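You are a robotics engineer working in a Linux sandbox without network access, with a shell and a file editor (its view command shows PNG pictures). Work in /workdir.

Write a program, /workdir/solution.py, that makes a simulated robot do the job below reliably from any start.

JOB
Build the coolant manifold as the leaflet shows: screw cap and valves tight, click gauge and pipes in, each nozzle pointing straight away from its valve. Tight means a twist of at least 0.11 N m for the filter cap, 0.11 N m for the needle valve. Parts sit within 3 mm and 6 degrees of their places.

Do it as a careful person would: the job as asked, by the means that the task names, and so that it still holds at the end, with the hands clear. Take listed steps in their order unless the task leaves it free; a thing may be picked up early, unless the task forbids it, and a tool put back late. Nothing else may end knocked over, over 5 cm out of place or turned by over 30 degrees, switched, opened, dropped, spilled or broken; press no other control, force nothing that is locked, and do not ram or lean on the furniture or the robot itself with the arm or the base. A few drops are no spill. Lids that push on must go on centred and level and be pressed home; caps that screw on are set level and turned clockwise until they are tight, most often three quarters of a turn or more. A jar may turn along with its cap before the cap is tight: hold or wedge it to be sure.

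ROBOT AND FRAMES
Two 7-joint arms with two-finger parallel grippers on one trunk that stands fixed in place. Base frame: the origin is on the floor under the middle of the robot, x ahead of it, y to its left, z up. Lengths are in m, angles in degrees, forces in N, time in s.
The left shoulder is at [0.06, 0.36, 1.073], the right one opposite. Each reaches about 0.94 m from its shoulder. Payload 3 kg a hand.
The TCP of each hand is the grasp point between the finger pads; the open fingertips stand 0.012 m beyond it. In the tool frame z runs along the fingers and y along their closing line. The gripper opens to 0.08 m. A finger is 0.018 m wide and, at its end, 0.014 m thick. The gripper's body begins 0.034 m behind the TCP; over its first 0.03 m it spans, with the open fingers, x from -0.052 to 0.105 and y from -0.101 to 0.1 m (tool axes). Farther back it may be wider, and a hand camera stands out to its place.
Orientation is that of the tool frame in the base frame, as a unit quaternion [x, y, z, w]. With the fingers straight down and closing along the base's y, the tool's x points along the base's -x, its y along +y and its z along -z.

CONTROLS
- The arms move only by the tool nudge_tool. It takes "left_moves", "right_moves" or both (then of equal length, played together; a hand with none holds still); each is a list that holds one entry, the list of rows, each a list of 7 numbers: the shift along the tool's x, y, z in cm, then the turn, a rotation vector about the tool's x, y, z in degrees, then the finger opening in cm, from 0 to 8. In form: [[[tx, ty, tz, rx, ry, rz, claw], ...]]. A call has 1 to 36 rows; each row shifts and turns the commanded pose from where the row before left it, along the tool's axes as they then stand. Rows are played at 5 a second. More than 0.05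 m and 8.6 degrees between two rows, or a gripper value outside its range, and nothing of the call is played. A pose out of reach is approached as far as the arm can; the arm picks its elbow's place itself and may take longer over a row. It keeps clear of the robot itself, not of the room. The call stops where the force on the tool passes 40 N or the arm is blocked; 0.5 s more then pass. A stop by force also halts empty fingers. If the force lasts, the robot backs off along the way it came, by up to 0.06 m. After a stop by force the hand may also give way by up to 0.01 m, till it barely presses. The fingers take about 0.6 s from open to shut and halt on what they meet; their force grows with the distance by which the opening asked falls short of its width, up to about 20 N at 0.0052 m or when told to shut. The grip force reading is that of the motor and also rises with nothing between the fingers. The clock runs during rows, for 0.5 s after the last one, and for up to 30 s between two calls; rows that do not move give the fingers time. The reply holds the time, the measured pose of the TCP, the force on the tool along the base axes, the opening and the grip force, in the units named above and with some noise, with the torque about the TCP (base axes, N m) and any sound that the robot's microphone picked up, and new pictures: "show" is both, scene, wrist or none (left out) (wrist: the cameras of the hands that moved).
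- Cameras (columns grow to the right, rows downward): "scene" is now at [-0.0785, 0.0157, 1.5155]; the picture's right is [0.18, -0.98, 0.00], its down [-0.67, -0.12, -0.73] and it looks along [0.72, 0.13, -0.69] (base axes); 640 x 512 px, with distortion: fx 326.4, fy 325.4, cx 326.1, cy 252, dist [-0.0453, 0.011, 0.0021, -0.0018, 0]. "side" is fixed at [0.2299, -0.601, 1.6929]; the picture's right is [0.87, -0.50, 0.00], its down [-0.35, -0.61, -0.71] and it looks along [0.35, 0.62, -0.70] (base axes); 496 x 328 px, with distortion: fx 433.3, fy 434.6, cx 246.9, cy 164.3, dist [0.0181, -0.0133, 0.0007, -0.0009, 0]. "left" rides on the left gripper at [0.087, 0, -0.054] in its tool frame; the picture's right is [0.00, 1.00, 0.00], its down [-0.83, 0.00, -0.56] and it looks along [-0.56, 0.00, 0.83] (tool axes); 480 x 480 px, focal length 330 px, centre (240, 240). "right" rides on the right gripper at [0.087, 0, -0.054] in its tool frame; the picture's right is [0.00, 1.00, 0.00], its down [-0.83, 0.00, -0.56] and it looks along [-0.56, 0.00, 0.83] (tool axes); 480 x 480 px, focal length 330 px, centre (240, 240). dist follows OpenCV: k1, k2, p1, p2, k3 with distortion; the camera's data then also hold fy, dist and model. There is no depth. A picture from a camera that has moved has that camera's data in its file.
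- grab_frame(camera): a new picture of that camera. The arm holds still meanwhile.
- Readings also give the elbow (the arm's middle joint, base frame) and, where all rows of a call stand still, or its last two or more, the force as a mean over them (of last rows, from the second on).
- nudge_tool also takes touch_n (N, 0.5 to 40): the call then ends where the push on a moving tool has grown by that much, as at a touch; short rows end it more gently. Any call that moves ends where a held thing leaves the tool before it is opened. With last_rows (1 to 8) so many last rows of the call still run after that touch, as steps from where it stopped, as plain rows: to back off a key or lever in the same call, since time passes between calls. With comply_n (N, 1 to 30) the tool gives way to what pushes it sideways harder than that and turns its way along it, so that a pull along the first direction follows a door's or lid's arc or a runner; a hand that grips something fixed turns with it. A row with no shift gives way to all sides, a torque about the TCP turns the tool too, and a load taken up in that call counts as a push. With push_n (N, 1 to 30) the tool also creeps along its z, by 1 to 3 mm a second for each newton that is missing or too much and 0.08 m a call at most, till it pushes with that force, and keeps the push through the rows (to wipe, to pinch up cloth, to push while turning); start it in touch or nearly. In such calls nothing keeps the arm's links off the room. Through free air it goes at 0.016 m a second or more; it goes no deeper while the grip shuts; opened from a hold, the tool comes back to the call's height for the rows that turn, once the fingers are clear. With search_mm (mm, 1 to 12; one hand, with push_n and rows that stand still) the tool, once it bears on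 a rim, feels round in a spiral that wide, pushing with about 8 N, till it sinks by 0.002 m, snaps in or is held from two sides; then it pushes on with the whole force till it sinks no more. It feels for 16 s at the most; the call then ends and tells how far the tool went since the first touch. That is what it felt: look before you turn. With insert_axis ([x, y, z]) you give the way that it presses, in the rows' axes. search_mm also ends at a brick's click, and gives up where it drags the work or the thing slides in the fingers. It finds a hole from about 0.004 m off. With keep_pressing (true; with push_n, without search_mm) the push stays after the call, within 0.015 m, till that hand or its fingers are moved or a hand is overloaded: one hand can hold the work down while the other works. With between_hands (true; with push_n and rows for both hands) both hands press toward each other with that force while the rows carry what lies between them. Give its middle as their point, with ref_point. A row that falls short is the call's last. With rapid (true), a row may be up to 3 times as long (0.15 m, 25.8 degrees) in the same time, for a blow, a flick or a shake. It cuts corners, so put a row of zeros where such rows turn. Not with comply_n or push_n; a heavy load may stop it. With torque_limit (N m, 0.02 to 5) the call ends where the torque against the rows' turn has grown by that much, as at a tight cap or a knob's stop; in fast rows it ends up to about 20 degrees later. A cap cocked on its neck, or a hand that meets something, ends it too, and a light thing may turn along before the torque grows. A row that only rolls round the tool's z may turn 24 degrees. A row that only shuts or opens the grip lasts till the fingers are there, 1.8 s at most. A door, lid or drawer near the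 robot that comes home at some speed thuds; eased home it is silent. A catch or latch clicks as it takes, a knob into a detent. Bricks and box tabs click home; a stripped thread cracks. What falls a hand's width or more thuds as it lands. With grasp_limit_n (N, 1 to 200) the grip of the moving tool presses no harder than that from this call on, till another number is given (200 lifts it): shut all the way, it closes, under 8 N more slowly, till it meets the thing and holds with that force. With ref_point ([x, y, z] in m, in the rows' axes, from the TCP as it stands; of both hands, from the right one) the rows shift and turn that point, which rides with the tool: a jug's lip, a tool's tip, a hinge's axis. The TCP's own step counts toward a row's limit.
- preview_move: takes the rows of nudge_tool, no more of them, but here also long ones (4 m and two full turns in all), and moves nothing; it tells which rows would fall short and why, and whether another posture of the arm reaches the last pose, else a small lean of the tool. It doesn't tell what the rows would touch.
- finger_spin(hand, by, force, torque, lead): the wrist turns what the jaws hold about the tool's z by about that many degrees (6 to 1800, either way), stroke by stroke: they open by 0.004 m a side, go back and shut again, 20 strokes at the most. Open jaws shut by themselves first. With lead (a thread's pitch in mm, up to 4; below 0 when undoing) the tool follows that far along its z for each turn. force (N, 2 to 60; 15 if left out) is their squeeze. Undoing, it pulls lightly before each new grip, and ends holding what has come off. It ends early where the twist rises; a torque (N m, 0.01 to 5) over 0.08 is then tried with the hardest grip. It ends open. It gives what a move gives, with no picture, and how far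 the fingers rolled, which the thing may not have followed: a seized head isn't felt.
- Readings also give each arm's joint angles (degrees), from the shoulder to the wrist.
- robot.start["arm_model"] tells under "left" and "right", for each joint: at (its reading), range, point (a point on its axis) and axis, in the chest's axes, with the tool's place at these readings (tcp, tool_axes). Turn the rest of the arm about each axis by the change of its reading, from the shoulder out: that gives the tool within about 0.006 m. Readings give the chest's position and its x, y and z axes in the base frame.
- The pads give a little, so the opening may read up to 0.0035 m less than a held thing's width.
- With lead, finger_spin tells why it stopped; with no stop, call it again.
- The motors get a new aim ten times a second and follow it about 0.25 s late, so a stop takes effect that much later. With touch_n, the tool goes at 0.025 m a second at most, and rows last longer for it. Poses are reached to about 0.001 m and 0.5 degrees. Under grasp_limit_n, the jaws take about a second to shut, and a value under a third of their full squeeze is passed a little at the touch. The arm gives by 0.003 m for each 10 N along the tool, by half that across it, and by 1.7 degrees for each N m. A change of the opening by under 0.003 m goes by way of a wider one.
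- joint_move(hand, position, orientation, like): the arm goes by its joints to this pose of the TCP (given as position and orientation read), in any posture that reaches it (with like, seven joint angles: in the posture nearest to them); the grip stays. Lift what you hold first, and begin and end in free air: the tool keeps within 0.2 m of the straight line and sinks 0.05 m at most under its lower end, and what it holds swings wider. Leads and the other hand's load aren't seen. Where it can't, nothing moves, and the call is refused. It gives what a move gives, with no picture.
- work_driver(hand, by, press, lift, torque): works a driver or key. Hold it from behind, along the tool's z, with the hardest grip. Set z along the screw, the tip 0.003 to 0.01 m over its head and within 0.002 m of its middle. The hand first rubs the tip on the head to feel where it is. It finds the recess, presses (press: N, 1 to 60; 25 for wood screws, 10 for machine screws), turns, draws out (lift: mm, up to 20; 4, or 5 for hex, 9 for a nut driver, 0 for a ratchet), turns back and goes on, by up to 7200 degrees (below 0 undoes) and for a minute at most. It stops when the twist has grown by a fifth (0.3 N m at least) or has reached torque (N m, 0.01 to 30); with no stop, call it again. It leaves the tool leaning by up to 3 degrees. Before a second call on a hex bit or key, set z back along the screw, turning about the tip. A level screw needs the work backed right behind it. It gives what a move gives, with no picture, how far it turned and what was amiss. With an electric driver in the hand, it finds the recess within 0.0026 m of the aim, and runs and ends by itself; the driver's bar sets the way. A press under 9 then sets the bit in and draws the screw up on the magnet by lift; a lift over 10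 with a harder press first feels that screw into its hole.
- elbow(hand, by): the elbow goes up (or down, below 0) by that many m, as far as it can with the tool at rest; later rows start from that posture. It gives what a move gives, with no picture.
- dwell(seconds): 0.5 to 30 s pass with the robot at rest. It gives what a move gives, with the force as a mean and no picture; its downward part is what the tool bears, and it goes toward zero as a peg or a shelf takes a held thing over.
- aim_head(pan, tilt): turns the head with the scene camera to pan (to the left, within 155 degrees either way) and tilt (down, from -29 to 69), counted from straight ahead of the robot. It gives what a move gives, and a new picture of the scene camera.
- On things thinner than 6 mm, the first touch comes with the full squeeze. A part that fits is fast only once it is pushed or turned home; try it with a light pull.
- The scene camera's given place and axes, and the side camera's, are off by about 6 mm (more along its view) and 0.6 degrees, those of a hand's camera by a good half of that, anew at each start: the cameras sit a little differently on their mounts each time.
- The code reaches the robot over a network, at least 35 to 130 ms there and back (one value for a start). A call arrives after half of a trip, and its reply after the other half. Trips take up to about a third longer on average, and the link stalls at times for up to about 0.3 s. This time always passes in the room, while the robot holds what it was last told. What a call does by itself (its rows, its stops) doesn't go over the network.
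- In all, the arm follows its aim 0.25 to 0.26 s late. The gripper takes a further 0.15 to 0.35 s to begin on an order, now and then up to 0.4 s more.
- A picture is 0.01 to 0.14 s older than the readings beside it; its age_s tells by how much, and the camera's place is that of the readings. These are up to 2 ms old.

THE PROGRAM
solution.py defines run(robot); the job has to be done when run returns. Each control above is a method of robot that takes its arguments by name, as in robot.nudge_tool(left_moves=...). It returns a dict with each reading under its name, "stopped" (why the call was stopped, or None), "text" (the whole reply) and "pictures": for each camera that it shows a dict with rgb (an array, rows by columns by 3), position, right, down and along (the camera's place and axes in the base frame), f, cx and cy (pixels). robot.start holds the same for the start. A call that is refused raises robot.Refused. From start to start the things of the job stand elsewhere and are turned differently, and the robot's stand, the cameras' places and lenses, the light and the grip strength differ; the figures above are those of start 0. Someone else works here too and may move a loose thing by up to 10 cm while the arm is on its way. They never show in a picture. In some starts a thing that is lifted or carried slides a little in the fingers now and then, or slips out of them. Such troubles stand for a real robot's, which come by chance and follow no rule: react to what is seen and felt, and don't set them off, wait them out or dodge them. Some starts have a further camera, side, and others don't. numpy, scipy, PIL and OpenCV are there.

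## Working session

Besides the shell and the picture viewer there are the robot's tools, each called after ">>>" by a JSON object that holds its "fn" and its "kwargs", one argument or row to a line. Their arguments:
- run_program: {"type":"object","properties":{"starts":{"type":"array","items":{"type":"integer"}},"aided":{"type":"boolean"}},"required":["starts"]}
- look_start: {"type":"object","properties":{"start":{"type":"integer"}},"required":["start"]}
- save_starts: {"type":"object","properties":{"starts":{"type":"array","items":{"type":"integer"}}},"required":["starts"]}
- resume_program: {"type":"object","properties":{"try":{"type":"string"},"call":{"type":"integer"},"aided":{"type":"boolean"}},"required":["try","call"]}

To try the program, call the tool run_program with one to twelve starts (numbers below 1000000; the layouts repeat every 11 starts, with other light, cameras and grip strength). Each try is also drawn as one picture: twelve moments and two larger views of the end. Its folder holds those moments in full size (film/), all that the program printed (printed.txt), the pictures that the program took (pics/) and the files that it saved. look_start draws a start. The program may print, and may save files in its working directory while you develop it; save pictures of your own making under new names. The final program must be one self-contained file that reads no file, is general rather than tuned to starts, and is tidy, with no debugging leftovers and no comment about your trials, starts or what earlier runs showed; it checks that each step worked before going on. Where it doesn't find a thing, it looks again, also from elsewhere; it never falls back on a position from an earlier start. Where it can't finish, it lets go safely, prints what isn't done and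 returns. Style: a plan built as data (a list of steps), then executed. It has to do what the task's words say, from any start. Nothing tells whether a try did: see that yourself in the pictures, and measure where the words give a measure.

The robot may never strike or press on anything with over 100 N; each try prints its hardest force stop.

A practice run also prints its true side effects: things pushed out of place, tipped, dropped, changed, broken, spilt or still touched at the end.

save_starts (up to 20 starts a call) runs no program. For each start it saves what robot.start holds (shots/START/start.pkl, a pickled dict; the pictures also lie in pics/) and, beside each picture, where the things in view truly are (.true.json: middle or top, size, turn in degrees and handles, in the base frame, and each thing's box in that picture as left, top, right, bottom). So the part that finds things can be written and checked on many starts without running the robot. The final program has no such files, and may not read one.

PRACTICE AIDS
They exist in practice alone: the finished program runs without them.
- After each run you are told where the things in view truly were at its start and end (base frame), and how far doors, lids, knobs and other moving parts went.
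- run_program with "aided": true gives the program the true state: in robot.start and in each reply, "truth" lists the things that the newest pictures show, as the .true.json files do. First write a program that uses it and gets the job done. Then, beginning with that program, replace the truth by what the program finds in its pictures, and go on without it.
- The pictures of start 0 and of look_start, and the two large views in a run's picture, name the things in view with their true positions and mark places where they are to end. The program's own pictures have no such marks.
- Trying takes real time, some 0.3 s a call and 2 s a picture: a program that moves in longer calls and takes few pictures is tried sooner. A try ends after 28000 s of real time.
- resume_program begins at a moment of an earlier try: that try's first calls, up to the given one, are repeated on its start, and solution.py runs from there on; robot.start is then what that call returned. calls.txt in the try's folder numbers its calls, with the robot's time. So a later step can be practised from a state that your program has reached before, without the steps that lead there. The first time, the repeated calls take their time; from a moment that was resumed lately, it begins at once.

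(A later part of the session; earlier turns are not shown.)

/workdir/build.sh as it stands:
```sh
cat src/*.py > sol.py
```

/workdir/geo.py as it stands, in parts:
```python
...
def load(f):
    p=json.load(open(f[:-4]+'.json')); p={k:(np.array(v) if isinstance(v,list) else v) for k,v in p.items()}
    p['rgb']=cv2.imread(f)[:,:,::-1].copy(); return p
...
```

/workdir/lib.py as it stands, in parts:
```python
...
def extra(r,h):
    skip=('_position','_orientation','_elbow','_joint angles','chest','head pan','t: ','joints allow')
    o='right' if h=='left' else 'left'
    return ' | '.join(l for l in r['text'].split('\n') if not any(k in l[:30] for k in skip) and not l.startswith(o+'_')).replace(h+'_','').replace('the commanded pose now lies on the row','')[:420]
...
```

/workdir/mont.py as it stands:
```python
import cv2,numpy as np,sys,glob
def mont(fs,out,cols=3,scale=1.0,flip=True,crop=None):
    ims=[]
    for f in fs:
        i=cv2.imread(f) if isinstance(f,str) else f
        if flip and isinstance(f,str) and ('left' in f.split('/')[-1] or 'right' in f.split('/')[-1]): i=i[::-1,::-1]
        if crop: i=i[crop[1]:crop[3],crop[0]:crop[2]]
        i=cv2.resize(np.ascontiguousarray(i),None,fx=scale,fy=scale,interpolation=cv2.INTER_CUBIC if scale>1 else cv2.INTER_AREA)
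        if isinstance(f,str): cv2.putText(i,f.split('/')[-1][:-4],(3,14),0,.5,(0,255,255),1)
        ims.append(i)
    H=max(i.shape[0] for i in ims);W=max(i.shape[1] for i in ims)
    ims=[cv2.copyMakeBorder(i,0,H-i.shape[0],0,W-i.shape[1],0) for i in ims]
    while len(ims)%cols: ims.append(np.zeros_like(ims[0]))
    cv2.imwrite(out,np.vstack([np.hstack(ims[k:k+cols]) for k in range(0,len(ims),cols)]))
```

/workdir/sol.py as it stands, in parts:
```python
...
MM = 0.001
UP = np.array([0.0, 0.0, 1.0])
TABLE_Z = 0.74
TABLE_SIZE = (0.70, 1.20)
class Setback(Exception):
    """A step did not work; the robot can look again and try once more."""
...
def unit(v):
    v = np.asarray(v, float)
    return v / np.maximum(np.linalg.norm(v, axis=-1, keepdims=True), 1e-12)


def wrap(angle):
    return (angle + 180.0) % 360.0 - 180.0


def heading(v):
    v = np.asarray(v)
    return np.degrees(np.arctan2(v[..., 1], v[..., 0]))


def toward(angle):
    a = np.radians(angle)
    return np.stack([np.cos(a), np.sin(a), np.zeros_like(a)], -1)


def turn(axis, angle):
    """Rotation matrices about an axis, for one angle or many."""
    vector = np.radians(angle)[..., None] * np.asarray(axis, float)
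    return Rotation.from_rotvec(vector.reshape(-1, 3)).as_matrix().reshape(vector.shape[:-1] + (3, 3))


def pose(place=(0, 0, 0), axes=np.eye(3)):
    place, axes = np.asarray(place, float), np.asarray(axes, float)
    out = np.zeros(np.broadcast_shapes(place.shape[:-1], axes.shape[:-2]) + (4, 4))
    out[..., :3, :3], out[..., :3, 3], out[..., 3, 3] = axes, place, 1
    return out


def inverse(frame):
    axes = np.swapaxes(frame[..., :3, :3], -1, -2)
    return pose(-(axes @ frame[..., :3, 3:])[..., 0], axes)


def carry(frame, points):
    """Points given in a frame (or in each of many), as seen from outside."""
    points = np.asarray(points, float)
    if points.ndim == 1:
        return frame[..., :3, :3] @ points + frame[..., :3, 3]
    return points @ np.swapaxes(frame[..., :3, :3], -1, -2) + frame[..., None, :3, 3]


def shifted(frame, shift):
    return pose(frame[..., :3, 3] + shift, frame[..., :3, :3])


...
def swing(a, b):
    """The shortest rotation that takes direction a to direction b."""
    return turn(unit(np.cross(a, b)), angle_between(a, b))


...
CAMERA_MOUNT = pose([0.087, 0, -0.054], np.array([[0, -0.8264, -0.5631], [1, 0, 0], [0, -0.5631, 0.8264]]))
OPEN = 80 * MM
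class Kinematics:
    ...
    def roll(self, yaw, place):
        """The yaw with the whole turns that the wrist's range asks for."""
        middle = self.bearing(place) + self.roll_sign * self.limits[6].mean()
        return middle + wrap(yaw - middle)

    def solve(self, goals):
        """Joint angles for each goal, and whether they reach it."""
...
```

View /workdir/pics/m1.png

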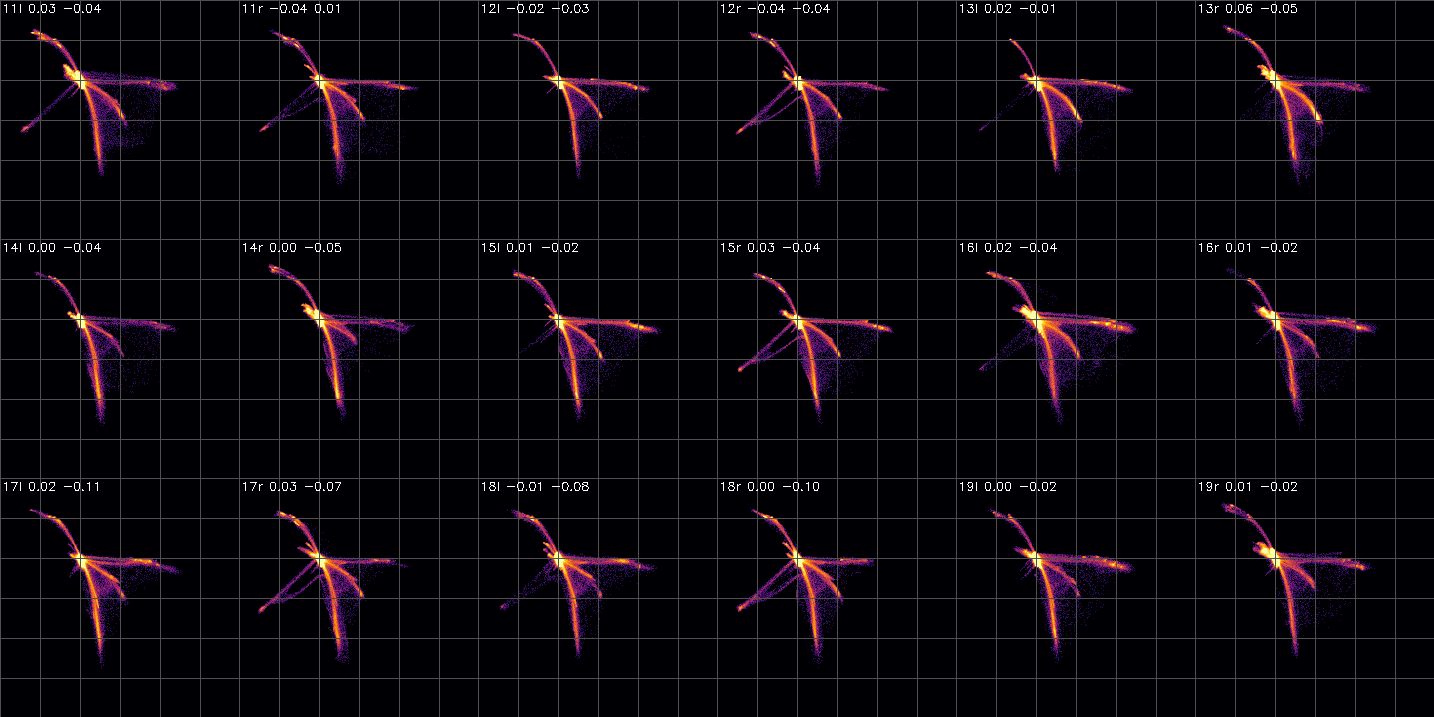

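```bash
cd /workdir; python - <<'E'
import re
s=open('src/00_head.py').read()
s=s.replace('''def heading(v):''','''def ramp(value, low, high):
    return np.clip((value - low) / (high - low), 0.0, 1.0)


def heading(v):''')
s=s.replace('''UP = np.array([0.0, 0.0, 1.0])''','''AHEAD, LEFT, UP = np.eye(3)''')
open('src/00_head.py','w').write(s)
E
cat > src/15_shapes.py <<'E'
# ---------------------------------------------------------------- what the things look like

HUES = {"red": (-3, 16), "copper": (-37, 16), "brass": (-74, 18), "blue": (122, 30)}
COLOURS = list(HUES) + ["white", "steel"]
WHITE = COLOURS.index("white")


class Shape:
    """Round rods of one colour each, and the outline of a flat top with its holes.

    A rod is a row of its two ends, its radius and its colour. A mark is a row of a point on an
    outline and the direction to its brighter side.
    """

    def __init__(self, rods=(), marks=()):
        self.rods = np.array(rods, float).reshape(-1, 8)
        self.marks = np.array(marks, float).reshape(-1, 6)
        self.ends = self.rods[:, :6].reshape(-1, 2, 3)
        self.radius, self.colour = self.rods[:, 6], self.rods[:, 7].astype(int)
        self.length = np.linalg.norm(self.ends[:, 1] - self.ends[:, 0], axis=1)
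        self.axis = unit(self.ends[:, 1] - self.ends[:, 0])

    def __add__(self, other):
        return Shape(np.vstack([self.rods, other.rods]), np.vstack([self.marks, other.marks]))

    def placed(self, frame):
        return Shape(np.hstack([carry(frame, self.ends).reshape(-1, 6), self.rods[:, 6:]]),
                     np.hstack([carry(frame, self.marks[:, :3]), self.marks[:, 3:] @ frame[:3, :3].T]))

    def rims(self, spacing):
        """Points round the ends of the rods, each with its tangent and its rod."""
        rows = [np.zeros((0, 7))]
        for index, (ends, axis, radius) in enumerate(zip(self.ends, self.axis, self.radius)):
            count = int(np.clip(2 * np.pi * radius / spacing, 8, 90))
            spokes = toward(np.arange(count) * 360.0 / count) @ swing(UP + 1e-6 * AHEAD, axis).T
            rows += [np.c_[end + radius * spokes, np.cross(axis, spokes), [index] * count] for end in ends]
        return np.vstack(rows)

    def flanks(self, eye, spacing):
        """Likewise the lines along which an eye's rays graze the rods."""
        rows = [np.zeros((0, 7))]
        for index, (ends, axis, radius) in enumerate(zip(self.ends, self.axis, self.radius)):
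            off = eye - ends[0] - axis * (axis @ (eye - ends[0]))
            near = min(1.0, radius / np.linalg.norm(off))
            count = max(1, round(self.length[index] / spacing * np.linalg.norm(off) / np.linalg.norm(eye - ends[0])))
            line = ends[0] + (np.arange(count)[:, None] + 0.5) / count * (ends[1] - ends[0])
            for side in (-1, 1):
                spoke = near * unit(off) + side * math.sqrt(1 - near * near) * np.cross(axis, unit(off))
                rows.append(np.c_[line + radius * spoke, [axis] * count, [index] * count])
        return np.vstack(rows)

    def cast(self, eye, rays, floor):
        """The first rod that each ray meets above the floor, or -1."""
        if not len(self.rods):
            return np.full(len(rays), -1)
        start = eye - self.ends[:, 0]
        height, climb = np.sum(start * self.axis, 1), rays @ self.axis.T + 1e-9
        a = np.maximum(1 - climb ** 2, 1e-9)
        b = rays @ start.T - height * climb
        square = b * b - a * (np.sum(start * start, 1) - height ** 2 - self.radius ** 2)
        root = np.sqrt(np.maximum(square, 0))
        caps = np.stack([-height / climb, (self.length - height) / climb])
        enter, leave = np.maximum((-b - root) / a, caps.min(0)), np.minimum((-b + root) / a, caps.max(0))
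        hit = (square > 0) & (enter < leave) & (enter > 0) & (eye[2] + enter * rays[:, 2:] > floor)
        return np.where(hit.any(1), np.where(hit, enter, np.inf).argmin(1), -1)

    def skin(self, spacing=5 * MM):
        """Points all over the rods, for keeping clear of them."""
        rims = self.rims(spacing)
        points = [self.ends.reshape(-1, 3)]
        for index, length in enumerate(self.length):
            low, high = np.split(rims[rims[:, 6] == index, :3], 2)
            points += [low + share * (high - low) for share in np.linspace(0, 1, 2 + int(length / (2 * spacing)))]
        return np.vstack(points)


def rod(start, end, diameter, colour):
    return [*np.multiply(start, MM), *np.multiply(end, MM), diameter / 2 * MM, COLOURS.index(colour)]


def stack(*layers):
    """Rods on one upright axis, each given as bottom, top, diameter (in mm) and colour."""
    return Shape([rod((0, 0, low), (0, 0, high), diameter, colour) for low, high, diameter, colour in layers])


def pipe_shape(height):
    """A stem with a collar, a bend toward x, and the nozzle."""
    arm, bend = height - 6.0, 17.0
    angles = np.radians(np.linspace(0, 90, 6))
    way = [(0, 0, 29)] + [(bend * (1 - math.cos(a)), 0, arm - bend * (1 - math.sin(a))) for a in angles] + [(38, 0, arm)]
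    return (stack((0, 20, 7.6, "copper"), (20, 29, 12.8, "brass"))
            + Shape([rod(a, b, 8, "copper") for a, b in zip(way, way[1:])])
            + Shape([rod((38, 0, arm), (44, 0, arm), 11, "brass"), rod((44, 0, arm), (53.5, 0, arm), 6.5, "brass")]))


def hole_marks(place, diameter):
    spokes = toward(np.arange(0, 360, 15.0))
    return Shape(marks=np.hstack([place + spokes * diameter / 2, spokes]))


def plate_marks(size):
    rows = []
    for across, along in ((0, 1), (1, 0)):
        for spot in np.arange(-size[along] / 2 + 8 * MM, size[along] / 2 - 6 * MM, 6 * MM):
            for side in (-1, 1):
                normal = np.eye(3)[across] * side
                rows.append([*(normal * size[across] / 2 + np.eye(3)[along] * spot + UP * size[2]), *-normal])
    return Shape(marks=rows)


class Part:
    """A kind of part. Its frame lies at the middle of its foot, z up its axis."""

    def __init__(self, name, shape, key, tilts, width):
        self.name, self.shape, self.width = name, shape, width
        self.points = shape.skin()
        self.height = self.points[:, 2].max()
        self.bent = "pipe" in name
        self.key = shape.ends[key].mean(0)
        self.key_radius, self.key_colour = shape.radius[key], shape.colour[key]
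        self.rests = []
        for tilt in tilts:
            axes = turn(AHEAD, tilt)
            self.rests.append(pose([0, 0, TABLE_Z - (self.points @ axes.T)[:, 2].min()], axes))


class Plate:
    """A kind of flat, bright thing. Its frame lies on the table under its middle."""

    def __init__(self, name, size, extra=Shape()):
        self.name, self.size = name, np.array(size) * MM
        self.shape = plate_marks(self.size) + extra
        xs, ys = (np.linspace(-half, half, int(half / (4 * MM))) for half in self.size[:2] / 2)
        top = np.stack(np.meshgrid(xs, ys, self.size[2:]), -1).reshape(-1, 3)
        self.points = np.vstack([top, plate_marks(self.size * [1, 1, 0.5]).marks[:, :3], extra.skin()])


VALVE = Part("needle valve", stack((0, 10, 8.3, "brass"), (10, 18.5, 16.8, "brass"), (18.5, 23.5, 7, "steel"),
                                   (23.5, 36.6, 20.4, "red")), 3, (0, 82, 180), 20.1 * MM)
GAUGE = Part("pressure gauge", stack((0, 12, 8, "brass"), (12, 32, 14.8, "brass"), (32, 51.6, 40, "steel"),
                                     (51.6, 52, 39, "white")), 3, (0, 64, 90, 180), 39.2 * MM)
STRAINER = Part("gauze strainer", stack((0, 4, 22.5, "white"), (4, 43, 21, "steel"), (43, 48, 21.6, "white")),
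                2, (0, 90), 21.6 * MM)
CAP = Part("filter cap", stack((0, 31.5, 38.4, "blue")), 0, (0, 90), 37.6 * MM)
SHORT, MIDDLE, TALL = (Part(name + " nozzle pipe", pipe_shape(height), 1, (90, -90), 7.2 * MM)
                       for name, height in (("short", 76), ("middle", 100), ("tall", 126)))

BLOCK_TOP = 30 * MM
NECK = np.array([-90, 0, 38]) * MM
BLOCK = Plate("manifold block", (230, 64, 30), Shape([rod((-90, 0, 30), (-90, 0, 38), 30, "brass"),
                                                      rod((-115, 0, 15), (-146, 0, 15), 13, "brass")]))
PIPE_HOLDER = Plate("pipe holder", (170, 70, 27))
VALVE_HOLDER = Plate("valve holder", (200, 60, 20))
HOLES = {(x, y): hole_marks(np.array([x, y, 30]) * MM, 11 * MM if y > 0 else 9 * MM)
         for x, y in [(-40, 0)] + [(x, y) for x in (3, 50, 97) for y in (18, -18)]}


E
cat > src/20_view.py <<'E'
# ---------------------------------------------------------------- pictures

class View:
    """One picture with its camera. A hand camera's place follows the arm's calibration."""

    def __init__(self, picture, arm=None):
        u, _, v = np.linalg.svd(np.array([picture["right"], picture["down"], picture["along"]], float).T)
        self.given = pose(picture["position"], u @ v)
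        self.focal = np.array([picture["f"], picture.get("fy", picture["f"])], float)
        self.middle = np.array([picture["cx"], picture["cy"]], float)
        self.distortion = picture.get("dist")
        self.arm = arm
        self.tool = self.given @ inverse(CAMERA_MOUNT)
        self.gap = arm.width if arm else None
        logs = np.log(cv2.GaussianBlur(np.asarray(picture["rgb"]).astype(np.float32), (0, 0), 0.6) + 12)
        red, blue = (tint - np.median(tint) for tint in (logs[..., 0] - logs[..., 1], logs[..., 2] - logs[..., 1]))
        hue, chroma = np.degrees(np.arctan2(blue, red)), np.hypot(red, blue)
        self.grey = logs.mean(2)
        self.maps = [ramp(chroma, 0.1, 0.55) * ramp(half - abs(wrap(hue - mid)), -4, 4) for mid, half in HUES.values()]
        self.maps.append(ramp(self.grey - np.percentile(self.grey, 35), 0.1, 0.9) * ramp(chroma, 0.3, 0.15))
        self.tints = np.dstack(self.maps[:WHITE])

    @property
    def camera(self):
        return self.tool @ self.arm.mount if self.arm else self.given

    def project(self, points, camera=None):
        camera = self.camera if camera is None else camera
        seen = (np.asarray(points) - camera[:3, 3]) @ camera[:3, :3]
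        flat = seen[..., :2] / np.maximum(seen[..., 2:], 1e-3)
        if self.distortion is not None:
            k1, k2, p1, p2, _ = self.distortion
            x, y = np.clip(flat[..., 0], -2, 2), np.clip(flat[..., 1], -2, 2)
            r2 = x * x + y * y
            gain = 1 + k1 * r2 + k2 * r2 * r2
            flat = np.stack([x * gain + 2 * p1 * x * y + p2 * (r2 + 2 * x * x),
                             y * gain + p1 * (r2 + 2 * y * y) + 2 * p2 * x * y], -1)
        return flat * self.focal + self.middle

    def rays(self, pixels):
        flat = (pixels - self.middle) / self.focal
        return unit(np.concatenate([flat, np.ones_like(flat[..., :1])], -1)) @ self.camera[:3, :3].T

    def sees(self, points):
        """Whether points lie in the picture and not behind a finger."""
        pixels = self.project(points)
        seen = np.all((pixels > 3) & (pixels < np.array(self.grey.shape[::-1]) - 4), -1)
        if self.arm:
            eye = self.arm.mount[:3, 3]
            way = (points - self.tool[:3, 3]) @ self.tool[:3, :3] - eye
            for face in (10 * MM, -10 * MM):
                share = (face - eye[0]) / np.minimum(way[..., 0], -1e-6)
                aside = abs(eye[1] + share * way[..., 1]) > self.gap / 2 + np.where(self.gap < 0.06, 1.5, -3) * MM
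                seen &= ~((share < 1) & aside & (eye[2] + share * way[..., 2] < 15 * MM))
        return seen


def sample(image, pixels):
    """The image's values at any array of pixel positions, interpolated."""
    flat = np.clip(pixels.reshape(-1, 2), -9, 9999)
    grid = np.zeros((len(flat) // 512 + 1, 512, 2), np.float32)
    grid.reshape(-1, 2)[:len(flat)] = flat
    values = cv2.remap(image, grid, None, cv2.INTER_LINEAR, borderMode=cv2.BORDER_REPLICATE)
    return values.reshape((-1,) + image.shape[2:])[:len(flat)].reshape(pixels.shape[:-1] + image.shape[2:])


def blend(views, colour, points):
    """How well points show a colour, as a mean over the views that see them, the nearer ones first."""
    total, weight = 0.0, 1e-9
    for view in views:
        share = view.sees(points) / np.sum((points - view.camera[:3, 3]) ** 2, -1)
        total, weight = total + share * sample(view.maps[colour], view.project(points)), weight + share
    return total / weight


# ---------------------------------------------------------------- fitting a shape to the edges in pictures

def match_edges(shape, frame, view, reach, floor):
    """The shape's edges in view, and where within reach the picture shows each of them and how clearly."""
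    shape, eye = shape.placed(frame), view.camera[:3, 3]
    pixel = np.linalg.norm(frame[:3, 3] - eye) / view.focal[0]
    marks = np.c_[shape.marks[:, :3], np.cross(UP, shape.marks[:, 3:]), np.full(len(shape.marks), -1)]
    edges = np.vstack([shape.rims(3 * pixel), shape.flanks(eye, 3 * pixel), marks])
    edges = edges[view.sees(edges[:, :3]) & (edges[:, 2] > floor + 0.5 * MM)]
    points, owner = edges[:, :3], edges[:, 6].astype(int)
    pixels = view.project(points)
    normal = unit(view.project(points + 0.1 * MM * edges[:, 3:6]) - pixels)[:, ::-1] * [-1, 1]
    front, back = (shape.cast(eye, view.rays(pixels + side * normal), floor) for side in (1.2, -1.2))
    colours = np.append(shape.colour, -1)
    keep = np.where(owner < 0, (front < 0) & (back < 0),
                    ((front == owner) | (back == owner)) & (colours[front] != colours[back]))
    points, owner, pixels, normal = points[keep], owner[keep], pixels[keep], normal[keep]
    tint = (colours[front[keep], None] == np.arange(WHITE)) * 1.0 - (colours[back[keep], None] == np.arange(WHITE))
    span = max(2.5, reach / pixel)
    offsets = np.arange(-math.ceil(span) - 1, math.ceil(span) + 1.1, 0.5)
    line = pixels[:, None] + offsets[:, None] * normal[:, None]
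    shade = 1.5 * ndimage.gaussian_filter1d(sample(view.grey, line), 1.0, order=1) / 0.5
    hue = ndimage.gaussian_filter1d(np.sum(sample(view.tints, line) * tint[:, None], 2), 1.0, order=1) / 0.5
    rise = np.where(tint.any(1)[:, None], hue, np.where(owner[:, None] < 0, shade, abs(shade)))
    crest = (rise[:, 1:-1] >= rise[:, :-2]) & (rise[:, 1:-1] > rise[:, 2:])
    merit = np.sqrt(np.maximum(rise[:, 1:-1], 0)) * crest * np.exp(-(offsets[1:-1] / span) ** 2)
    rows, best = np.arange(len(rise)), merit.argmax(1) + 1
    before, top, after = (rise[rows, best + step] for step in (-1, 0, 1))
    offset = offsets[best] + 0.25 * np.clip((after - before) / np.maximum(2 * top - before - after, 1e-6), -1, 1)
    clear = ramp(top, 0.03, 0.13) * (merit.max(1) > 0)
    return carry(inverse(frame), points), pixels + offset[:, None] * normal, normal, clear


def fit_shape(shape, frame, views, freedom, reaches=(4, 2, 1), floor=TABLE_Z - 0.01, axes=np.eye(3), pivot=(0, 0, 0)):
    """Moves a shape onto its edges. Returns its frame and the share of its edges that are there.

    freedom says how far it is likely to be off, in mm along the axes and in degrees about them.
    """
    free = np.flatnonzero(freedom)
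    scale = np.multiply(freedom, [MM] * 3 + [math.pi / 180] * 3)[free]
    start, centre = frame, carry(frame, pivot)

    def moved(guess):
        change = np.zeros(6)
        change[free] = guess * scale
        spin = Rotation.from_rotvec(axes @ change[3:]).as_matrix()
        return pose(centre + axes @ change[:3] - spin @ centre, spin) @ start

    def misses(guess):
        frame = moved(guess)
        return np.concatenate([np.sum((view.project(carry(frame, points)) - pixels) * normal, 1)
                               for view, (points, pixels, normal, _) in zip(views, matches)])

    guess = np.zeros(len(free))
    for reach in reaches:
        matches = [match_edges(shape, moved(guess), view, reach * MM, floor) for view in views]
        clear = np.concatenate([match[3] for match in matches])
        if clear.sum() < 8:
            return start, 0.0
        miss = misses(guess)
        jacobian = np.stack([misses(guess + 1e-3 * step) - miss for step in np.eye(len(free))], 1) / 1e-3
        step = np.zeros(len(free))
        for slack in np.array([2.0, 1.2, 0.7, 0.5, 0.4, 0.4]) * max(1.5, reach):
            weight = clear / (1 + ((miss + jacobian @ step) / slack) ** 2) ** 2 * min(4.0, 200 / clear.sum())
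            step = -np.linalg.solve(jacobian.T * weight @ jacobian + np.eye(len(free)), jacobian.T * weight @ miss + guess)
        guess = guess + step
    return moved(guess), float(np.sum(clear * np.exp(-(misses(guess) / 1.2) ** 2)) / (len(clear) + 4))


# ---------------------------------------------------------------- finding things

class Patch:
    """A level grid of places to search, given by its middle frame and its half sizes."""

    def __init__(self, frame, halves, cell=2.5 * MM):
        self.frame, self.cell = frame, cell
        xs, ys = (np.arange(-half, half, cell) for half in halves)
        self.places = carry(frame, np.stack(np.meshgrid(xs, ys, [0.0], indexing="ij"), -1)[:, :, 0])

    def at(self, height):
        return self.places * [1, 1, 0] + height * UP

    def contrast(self, image, halves, band, yaw=None):
        """The image just inside an outline, less the image just outside; the outline is round without a yaw."""
        count = int((np.hypot(*halves) + band) / self.cell) + 1
        spots = np.stack(np.mgrid[-count:count + 1, -count:count + 1], -1) * self.cell
        if yaw is None:
            out = np.linalg.norm(spots, axis=-1) - halves[0]
        else:
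            out = np.max(abs(spots @ (self.frame[:3, :3].T @ turn(UP, yaw))[:2, :2]) - halves, -1)
        inside, outside = (ramp(band / 2 - abs(out + side * band / 2), -self.cell / 2, self.cell / 2) for side in (1, -1))
        return cv2.filter2D(np.float32(image), -1, inside / inside.sum() - outside / outside.sum())

    def peaks(self, score, apart, count, least):
        top = (score == ndimage.maximum_filter(score, int(apart / self.cell) * 2 + 1)) & (score > least)
        return [tuple(spot) for spot in np.argwhere(top)[np.argsort(-score[top])[:count]]]

    def rectangles(self, image, size, band, yaws, count):
        """The frames of the brightest rectangles of a size."""
        best, best_yaw = np.full(image.shape, -np.inf), np.zeros(image.shape)
        for yaw in yaws:
            score = self.contrast(image, np.array(size[:2]) / 2, band, yaw)
            best_yaw[score > best] = yaw
            best = np.maximum(best, score)
        return [pose(self.at(TABLE_Z)[spot], turn(UP, best_yaw[spot])) for spot in self.peaks(best, 0.03, count, 0.12)]


def find_table(view):
    """The frame of the table top's middle, x pointing away, and points on the leaflet that stands on it."""
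    patch = Patch(pose([0.6, 0, TABLE_Z]), (1.1, 1.4), 8 * MM)
    grey = sample(view.grey, view.project(patch.places))
    found = patch.rectangles(-grey, TABLE_SIZE, 0.04, np.arange(-80, 80.1, 1.0), 1)
    if not found:
        raise Setback("the table is not in sight")
    on_top = np.all(abs(carry(inverse(found[0]), patch.places)[..., :2]) < np.array(TABLE_SIZE) / 2 - 0.02, -1)
    bright = on_top & (grey > np.percentile(grey[on_top], 30) + 0.4)
    sheet = ndimage.binary_opening(ndimage.binary_fill_holes(bright), np.hypot(*np.mgrid[-9:10, -9:10]) < 9.3)
    sheet = ndimage.binary_dilation(sheet, iterations=6, mask=ndimage.binary_fill_holes(bright))
    return found[0], patch.places[sheet & ~ndimage.binary_erosion(sheet)]


def near_views(views, place, count=3):
    views = [view for view in views if view.sees(place)]
    return sorted(views, key=lambda view: np.linalg.norm(view.camera[:3, 3] - place))[:count]


def find_plates(plate, shape, views, patch):
    """Places where a plate may lie, each with the share of its edges that are there, the best first."""
    image = blend(views, WHITE, patch.at(TABLE_Z + plate.size[2]))
    found = []
    for frame in patch.rectangles(image, plate.size, 8 * MM, np.arange(0, 180, 3.0), 4):
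        for flip in (0, 180) if plate is BLOCK else (0,):
            for view in near_views(views, carry(frame, UP * plate.size[2]), 2):
                found.append(fit_shape(shape, frame @ pose(axes=turn(UP, flip)), [view], [20, 20, 0, 0, 0, 8], (8, 5, 3, 2, 1)))
    return sorted(found, key=lambda hit: -hit[1])


def find_parts(part, views, patch, rests, floor=TABLE_Z - 0.01, count=5):
    """Likewise for a part that rests in one of the given ways."""
    found = []
    for rest in rests:
        key = carry(rest, part.key)
        places = patch.at(key[2])
        score = patch.contrast(blend(views, part.key_colour, places), [part.key_radius * 1.1, 0], part.key_radius)
        round_it = abs(rest[2, 2]) > 0.99 and not part.bent
        for spot in patch.peaks(score, part.key_radius, count, 0.12):
            near = near_views(views, places[spot])
            frames = pose(places[spot], turn(UP, np.arange(0, 1 if round_it else 360, 6.0))) @ shifted(rest, -key)
            along = sum(blend(near, min(colour, WHITE), carry(frames, np.linspace(*ends, 5)[1:-1])).mean(1) * length
                        for ends, colour, length in zip(part.shape.ends, part.shape.colour, part.shape.length))
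            if near:
                found.append(fit_shape(part.shape, frames[np.argmax(along)], near,
                                       [8, 8, 0, 0, 0, 0 if round_it else 15], (5, 3, 2, 1), floor, pivot=part.key))
    return sorted(found, key=lambda hit: -hit[1])


E
sh build.sh; cat > dev.py <<'E'
"""offline helpers"""
import sys,glob,json,time; sys.path.insert(0,'/workdir')
from geo import load
import sol
from sol import *
from mont import mont
class FArm:
    def __init__(s,side): s.side=side; s.mount=CAMERA_MOUNT.copy(); s.width=OPEN
def mk(f,arm=None,gap=None):
    p=load(f); v=View(p,arm); v.rgb=p['rgb']; v.name=f.split('/')[-1][:-4]
    if gap is not None: v.gap=gap
    return v
def truth(layout):
    things={}
    for f in glob.glob(f'/workdir/shots/{layout%11}/pics/*.true.json'):
        for t in json.load(open(f))['things']: things[(t['name'],tuple(t['centre']))]=t
    return list(things.values())
def draw(view,items,scale=2,crop=True,floor=TABLE_Z-.01,reach=1):
    im=cv2.resize(np.ascontiguousarray(view.rgb[:,:,::-1]),None,fx=scale,fy=scale,interpolation=cv2.INTER_CUBIC); A=[]
    im=np.clip((im/255.)**.75*255,0,255).astype(np.uint8)
    for shape,frame in items:
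        P,px,n,c=match_edges(shape,frame,view,reach*MM,floor); q=view.project(carry(frame,P)); A.append(q)
        for a,b,w in zip(q,px,c):
            ok=w*np.exp(-(np.linalg.norm(a-b)/1.2)**2)>.5
            cv2.circle(im,tuple(np.int32((a+.5)*scale*4-2)),4,(0,255,0) if ok else (255,0,255),-1,cv2.LINE_AA,2)
    A=np.vstack(A)
    if crop and len(A):
        lo=np.maximum(A.min(0)-12,0)*scale; hi=(A.max(0)+12)*scale; im=im[int(lo[1]):int(hi[1]),int(lo[0]):int(hi[0])]
    return np.ascontiguousarray(im[::-1,::-1])
E
cat > /tmp/t.py <<'E'
import sys; sys.path.insert(0,'/workdir')
from dev import *
out=[]
for s in range(11,22):
    v=mk(f'/workdir/runs/008_start{s}/pics/011_scene.png'); t=time.time()
    T,leaf=find_table(v); print(s,carry(T,[-.35,0,0]).round(3),heading(T[:3,0]).round(1),len(leaf),round(time.time()-t,1))
    im=np.ascontiguousarray(v.rgb[:,:,::-1])
    c=carry(T,np.array([[1,1,0],[1,-1,0],[-1,-1,0],[-1,1,0]])*[.35,.6,0]); 
    for p in v.project(np.vstack([np.linspace(c[i],c[(i+1)%4],30) for i in range(4)])): cv2.circle(im,tuple(np.int32(p)),1,(0,255,0),-1)
    for p in v.project(leaf): cv2.circle(im,tuple(np.int32(p)),1,(255,0,255),-1)
    out.append(im[100:400,80:560])
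mont(out,'/workdir/pics/m1.png',4,.9)
E
python /tmp/t.py
```

```text
11 [ 0.345 -1.201  0.74 ] 8.0 140 2.3
12 [-0.058 -1.376  0.74 ] 0.0 238 2.3
13 [-0.571  0.919  0.74 ] -45.0 135 2.3
14 [0.319 0.096 0.74 ] 4.0 0 2.4
15 [0.294 0.108 0.74 ] 2.0 0 2.3
16 [0.828 0.764 0.74 ] -39.0 0 2.4
17 [ 0.294 -1.276  0.74 ] 2.0 202 2.4
18 [ 0.63  -0.554  0.74 ] -1.0 325 2.3
19 [ 0.598 -0.586  0.74 ] -1.0 223 2.4
20 [ 0.286 -1.286  0.74 ] 1.0 96 2.6
21 [-0.042 -1.31   0.74 ] 1.0 244 2.2
```

View /workdir/pics/m1.png

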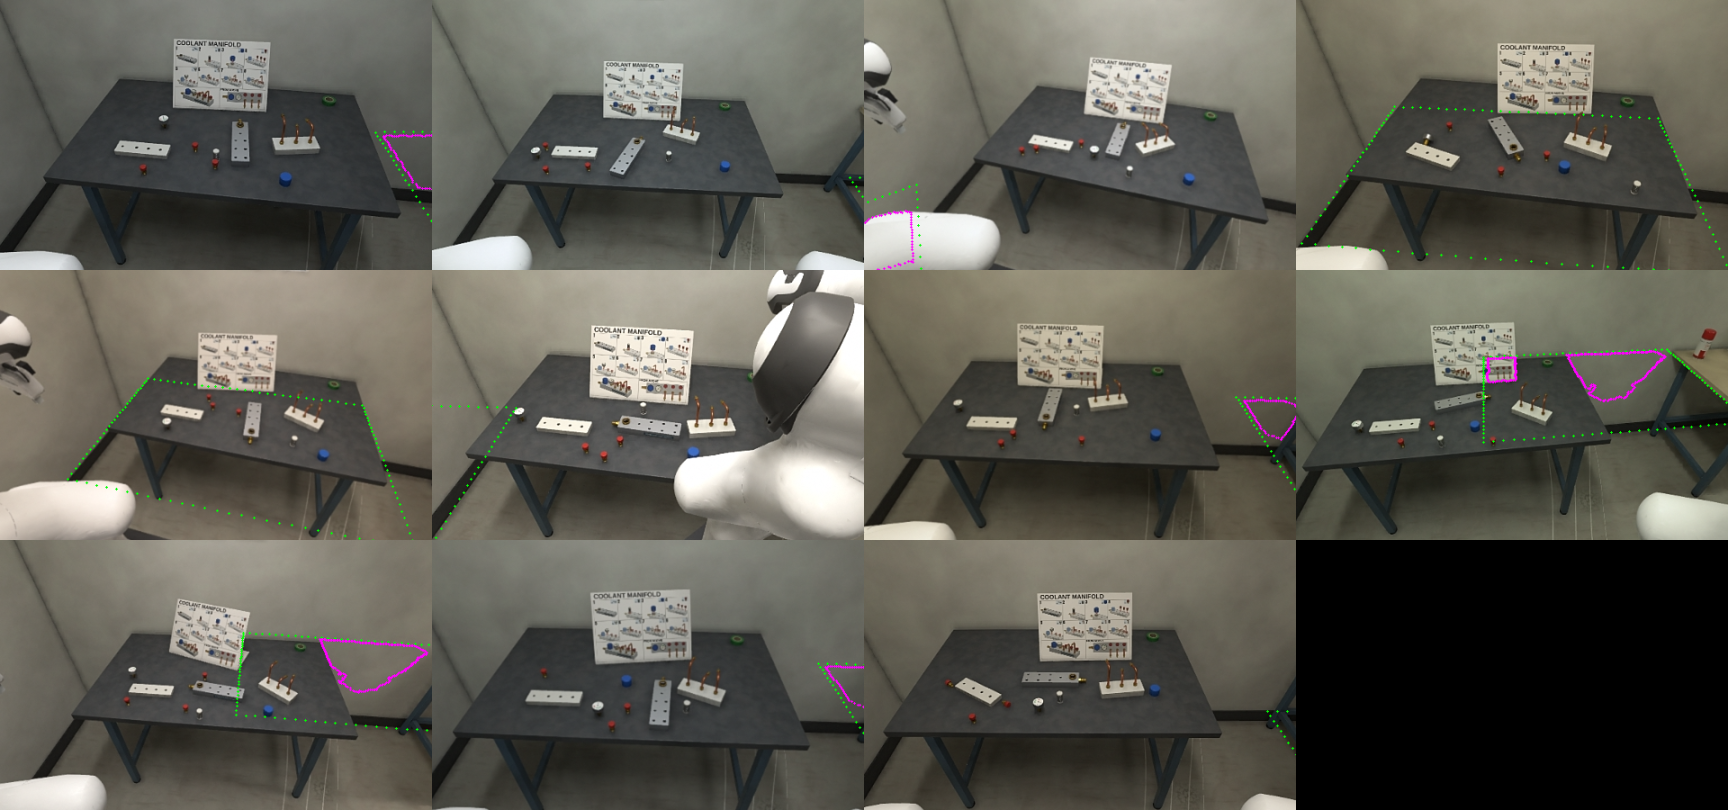

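```bash
cd /workdir; python - <<'E'
s=open('src/20_view.py').read()
s=s.replace('''        self.grey = logs.mean(2)
''','''        self.grey = logs.mean(2)
        self.tone = np.dstack([self.grey, red, blue])
''')
s=s.replace('''    grey = sample(view.grey, view.project(patch.places))
    found = patch.rectangles(-grey, TABLE_SIZE, 0.04, np.arange(-80, 80.1, 1.0), 1)
''','''    tone = sample(cv2.blur(view.tone, (3, 3)), view.project(patch.places))
    column, row = view.middle.astype(int)
    tone -= np.median(view.tone[row - 35:row + 35, column - 110:column + 110], (0, 1))
    alike = np.exp(-np.sum((tone / [0.25, 0.05, 0.05]) ** 2, -1)) * view.sees(patch.places)
    found = patch.rectangles(alike, TABLE_SIZE, 0.05, np.arange(-80, 80.1, 1.0), 1)
''')
s=s.replace("bright = on_top & (grey > np.percentile(grey[on_top], 30) + 0.4)","bright = on_top & (tone[..., 0] > 0.35)")
s=s.replace("inside / inside.sum() - outside / outside.sum())","inside / inside.sum() - outside / outside.sum(),\n                            borderType=cv2.BORDER_CONSTANT)")
open('src/20_view.py','w').write(s)
E
sh build.sh; python /tmp/t.py
```

```text
11 [0.55 0.12 0.74] 0.0 155 2.3
12 [0.534 0.136 0.74 ] 0.0 156 2.3
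13 [0.542 0.112 0.74 ] 0.0 158 2.3
14 [0.55  0.128 0.74 ] 0.0 158 2.3
15 [0.55  0.128 0.74 ] 0.0 170 2.3
16 [ 0.429 -0.345  0.74 ] -45.0 242 2.4
17 [0.542 0.146 0.74 ] 1.0 165 2.5
18 [0.598 0.128 0.74 ] 0.0 160 3.0
19 [0.542 0.128 0.74 ] 0.0 165 2.9
20 [0.534 0.12  0.74 ] 0.0 173 2.5
21 [0.55 0.12 0.74] 0.0 173 2.6
```

View /workdir/pics/m1.png

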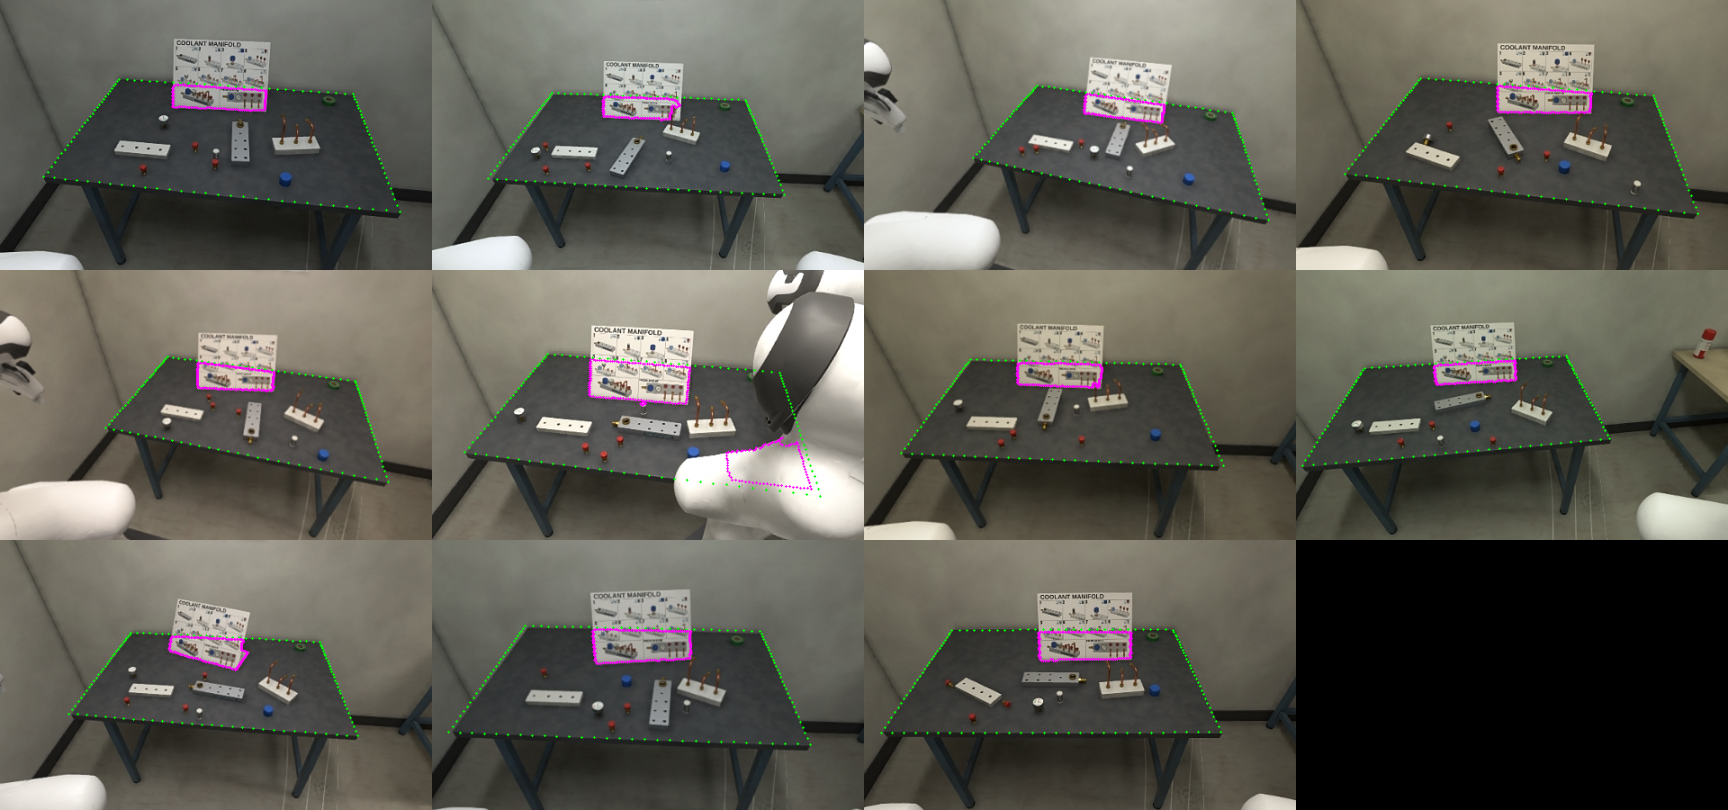

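```bash
cd /workdir; python - <<'E'
s=open('src/20_view.py').read()
a=s.index("    on_top = np.all("); b=s.index("def near_views")
s=s[:a]+'''    local = carry(inverse(found[0]), patch.places)[..., :2]
    bright = np.all(abs(local) < np.array(TABLE_SIZE) / 2 - 0.02, -1) & (tone[..., 0] > 0.35)
    sheets, count = ndimage.label(ndimage.binary_opening(ndimage.binary_fill_holes(bright),
                                                         np.hypot(*np.mgrid[-7:8, -7:8]) < 7.3))
    at_back = np.bincount(sheets[(local[..., 0] > 0.1) & (abs(local[..., 1]) < 0.4)], minlength=count + 2)[1:]
    if not at_back.any():
        return found[0], np.zeros((0, 3))
    corners = cv2.boxPoints(cv2.minAreaRect(np.float32(patch.places[sheets == at_back.argmax() + 1][:, :2])))
    hull = cv2.convexHull(np.float32(patch.places[sheets == at_back.argmax() + 1][:, :2]))[:, 0]
    outline = np.vstack([np.linspace(a, b, 2 + int(np.linalg.norm(b - a) / 0.01)) for a, b in zip(hull, np.roll(hull, 1, 0))])
    return found[0], np.c_[outline, np.full(len(outline), TABLE_Z)]


'''+s[b:]
s=s.replace("    corners = cv2.boxPoints(cv2.minAreaRect(np.float32(patch.places[sheets == at_back.argmax() + 1][:, :2])))\n","")
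s+='''def sight_block(shape, frame, view):
    """Points of the block and their pixels, free of the camera's calibration; None if it isn't clear."""
    frame, _ = fit_shape(shape, frame, [view], [20, 20, 0, 0, 0, 8], (8, 5, 3, 2))
    frame, quality = fit_shape(shape, frame, [view], [8, 8, 8, 2, 2, 2], (2, 1, 1))
    points = np.array([(x, y, 30) for x, y in [*HOLES, (-90, 0)]]) * MM
    points = points[view.sees(carry(frame, points))]
    return (view, points, view.project(carry(frame, points))) if quality > 0.5 and len(points) > 4 else None


def fit_mount(groups):
    """The hand camera's true mount, from groups of sightings with the block at rest in each group."""
    def mount(guess):
        return CAMERA_MOUNT @ pose(guess[:3] * 3 * MM, Rotation.from_rotvec(np.radians(guess[3:6] * 0.4)).as_matrix())

    def misses(guess):
        out = [guess[:6]]
        for (frame, sightings), (x, y, yaw) in zip(groups, guess[6:].reshape(-1, 3)):
            frame = frame @ pose([x * MM, y * MM, 0], turn(UP, yaw))
            out += [(view.project(carry(frame, points), view.tool @ mount(guess)) - pixels).ravel() / 0.3
                    for view, points, pixels in sightings]
        return np.concatenate(out)

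    result = least_squares(misses, np.zeros(6 + 3 * len(groups)), loss="soft_l1", f_scale=2)
    return mount(result.x), 0.3 * np.sqrt(np.mean(result.fun[6:] ** 2))


'''
open('src/20_view.py','w').write(s)
E
sh build.sh; cat > /tmp/t.py <<'E'
import sys,pickle; sys.path.insert(0,'/workdir')
from dev import *
out=[]; cal={}
BS=sum(HOLES.values(),BLOCK.shape)
for s in range(11,22):
    d=f'/workdir/runs/008_start{s}/'
    T,leaf=find_table(mk(d+'pics/011_scene.png'))
    arms={k:FArm(k) for k in('left','right')}
    V=[mk(f,arms[f.split('_')[-1][:-4]]) for f in sorted(glob.glob(d+'pics/*.png')) if int(f.split('/')[-1][:3])>11]
    n=[int(l.split()[-1]) for l in open(d+'printed.txt') if ' views ' in l]
    S=V[:len(V)-sum(n)]; C=V[len(S):]
    patch=Patch(T@pose([-.1,0,0]),(.25,.6),3*MM); t=time.time()
    F=find_plates(BLOCK,BS,S,patch); tb=[x for x in truth(s) if 'block' in x['name']][0]
    B=F[0][0]; print(s,len(S),'block',[round(f[1],2) for f in F[:6]],'err',((carry(B,[-.0155,0,0])-tb['centre'])[:2]*1000).round(1),wrap(heading(B[:3,0])-tb['yaw']).round(1),round(time.time()-t,1))
    for k,a in arms.items():
        G=[sight_block(BS,B,v) for v in C if v.arm is a]; G2=[g for g in G if g]
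        if len(G2)<2: print('   ',k,'few',len(G),len(G2)); continue
        a.mount,rms=fit_mount([(B,G2)]); D=inverse(CAMERA_MOUNT)@a.mount; cal[s,k]=a.mount
        B2,q=fit_shape(BS,B,[g[0] for g in G2],[20,20,0,0,0,8],(8,5,3,2,1))
        print('   ',k,len(G),len(G2),'rms %.2f'%rms,(D[:3,3]*1000).round(1),np.degrees(Rotation.from_matrix(D[:3,:3]).as_rotvec()).round(2),'q %.2f'%q,(carry(B2,[-.0155,0,0])[:2]*1000).round(2),tb['centre'][:2],heading(B2[:3,0]).round(2))
        if s in(11,17): out+=[draw(g[0],[(BS,B2)],1.5) for g in G2[:2]]
    cal[s,'T']=T
pickle.dump(cal,open('/tmp/cal008.pkl','wb'))
mont(out,'/workdir/pics/m1.png',4,.7)
E
python /tmp/t.py
```

```text
11 5 block [0.62, 0.46, 0.3, 0.29, 0.25, 0.25] err [ 1.9 -0.5] -0.8 1.6
    left 3 3 rms 0.27 [-4.3 -0.6  6.4] [-0.05  0.05  0.12] q 0.61 [812.09  51.09] [0.812, 0.05] -175.27
    right 3 3 rms 0.21 [0.3 0.2 4. ] [-0.15  0.22 -0.67] q 0.66 [812.53  51.41] [0.812, 0.05] -174.92
12 5 block [0.65, 0.55, 0.25, 0.23, 0.23, 0.23] err [-3.   2.5] 0.5 1.0
    left 3 3 rms 0.27 [-2.3  1.2  2.2] [-0.29 -0.04 -0.1 ] q 0.59 [714.71 154.88] [0.714, 0.155] 162.5
    right 3 3 rms 0.32 [ 0.6 -0.4  4.2] [-0.23  0.44 -0.07] q 0.63 [714.54 154.76] [0.714, 0.155] 162.12
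13 5 block [0.55, 0.5, 0.25, 0.25, 0.24, 0.22] err [ 4.6 -4.9] 0.1 1.3
    left 3 3 rms 0.25 [ 2.3 -2.9  1.6] [-0.09  0.05 -0.12] q 0.63 [832.21 109.66] [0.832, 0.109] 175.86
    right 3 3 rms 0.23 [ 1.8 -0.6  9.8] [ 0.03 -0.24 -0.49] q 0.59 [832.87 110.  ] [0.832, 0.109] 175.99
14 5 block [0.56, 0.3, 0.16, 0.16, 0.15, 0.15] err [ 1.1 -4.3] 0.1 1.0
    left 3 3 rms 0.19 [4.4 0.6 2.7] [ 0.37 -0.19 -0.31] q 0.61 [799.62 179.77] [0.8, 0.18] 31.64
    right 3 3 rms 0.24 [-1.   1.9 -0.2] [0.25 0.02 0.07] q 0.49 [800.92 180.52] [0.8, 0.18] 31.32
15 5 block [0.69, 0.52, 0.33, 0.24, 0.24, 0.23] err [-1.5 -3.9] -0.6 1.1
    left 3 3 rms 0.19 [ 4.2  2.2 -4.2] [ 0.23  0.17 -0.05] q 0.73 [727.82  67.79] [0.728, 0.068] 3.57
    right 3 3 rms 0.30 [ 1.   0.3 -2.5] [ 0.6   0.1  -0.04] q 0.53 [727.94  68.32] [0.728, 0.068] 3.7
16 4 block [0.7, 0.59, 0.49, 0.44, 0.38, 0.36] err [-4.2  4.2] -0.3 1.0
    left 3 3 rms 0.34 [ 0.   2.3 -3. ] [-0.21  0.26  0.26] q 0.56 [ 567.93 -489.97] [0.568, -0.491] -138.15
    right 3 3 rms 0.23 [ 0.4 -0.   1.9] [-0.28 -0.01  0.1 ] q 0.77 [ 567.95 -490.53] [0.568, -0.491] -138.44
17 5 block [0.6, 0.6, 0.4, 0.39, 0.32, 0.31] err [-5.2 -2.1] 0.5 1.0
    left 3 3 rms 0.12 [ 2.7  5.3 -2.8] [0.17 0.21 0.01] q 0.66 [819.68 229.92] [0.819, 0.23] -2.42
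    right 3 3 rms 0.46 [ 3.2  1.2 -0.9] [-0.44  0.29  0.05] q 0.56 [820.07 230.2 ] [0.819, 0.23] -2.38
18 5 block [0.58, 0.54, 0.3, 0.3, 0.28, 0.25] err [-2.5 -6.1] 0.3 1.1
    left 3 3 rms 0.40 [ 5.2  1.  -2.2] [ 0.03  0.13 -0.14] q 0.60 [892.79 127.54] [0.893, 0.127] 103.38
    right 3 3 rms 0.40 [ 1.7 -0.6 -1.4] [-0.07 -0.1  -0.31] q 0.54 [893.61 128.11] [0.893, 0.127] 103.26
19 5 block [0.62, 0.56, 0.35, 0.33, 0.17, 0.17] err [ 4.  -1.2] 0.5 1.1
    left 3 3 rms 0.26 [0.  0.2 0.9] [0.3  0.11 0.38] q 0.67 [735.34 112.13] [0.735, 0.112] -99.43
    right 3 3 rms 0.32 [ 0.5 -0.5 -5.3] [ 0.47 -0.06  0.58] q 0.62 [735.21 112.3 ] [0.735, 0.112] -99.75
20 5 block [0.61, 0.54, 0.23, 0.21, 0.21, 0.2] err [ 0.3 -0.4] 0.4 1.1
    left 3 3 rms 0.33 [0.8 0.  0.4] [-0.06  0.7   0.19] q 0.58 [716.91  12.09] [0.717, 0.012] 177.92
    right 3 3 rms 0.32 [ 0.1 -1.1  1.3] [0.21 0.04 0.04] q 0.62 [716.63  12.52] [0.717, 0.012] 178.16
21 5 block [0.5, 0.25, 0.21, 0.2, 0.18, 0.18] err [ 0.4 -1.8] -0.3 1.5
    left 3 3 rms 0.55 [0.8 1.2 6. ] [-0.14  0.16 -0.58] q 0.50 [810.02 129.41] [0.81, 0.129] 89.62
    right 3 3 rms 0.24 [ 1.5  1.  -4.3] [ 0.04 -0.14 -0.01] q 0.56 [809.7  129.62] [0.81, 0.129] 89.42
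```

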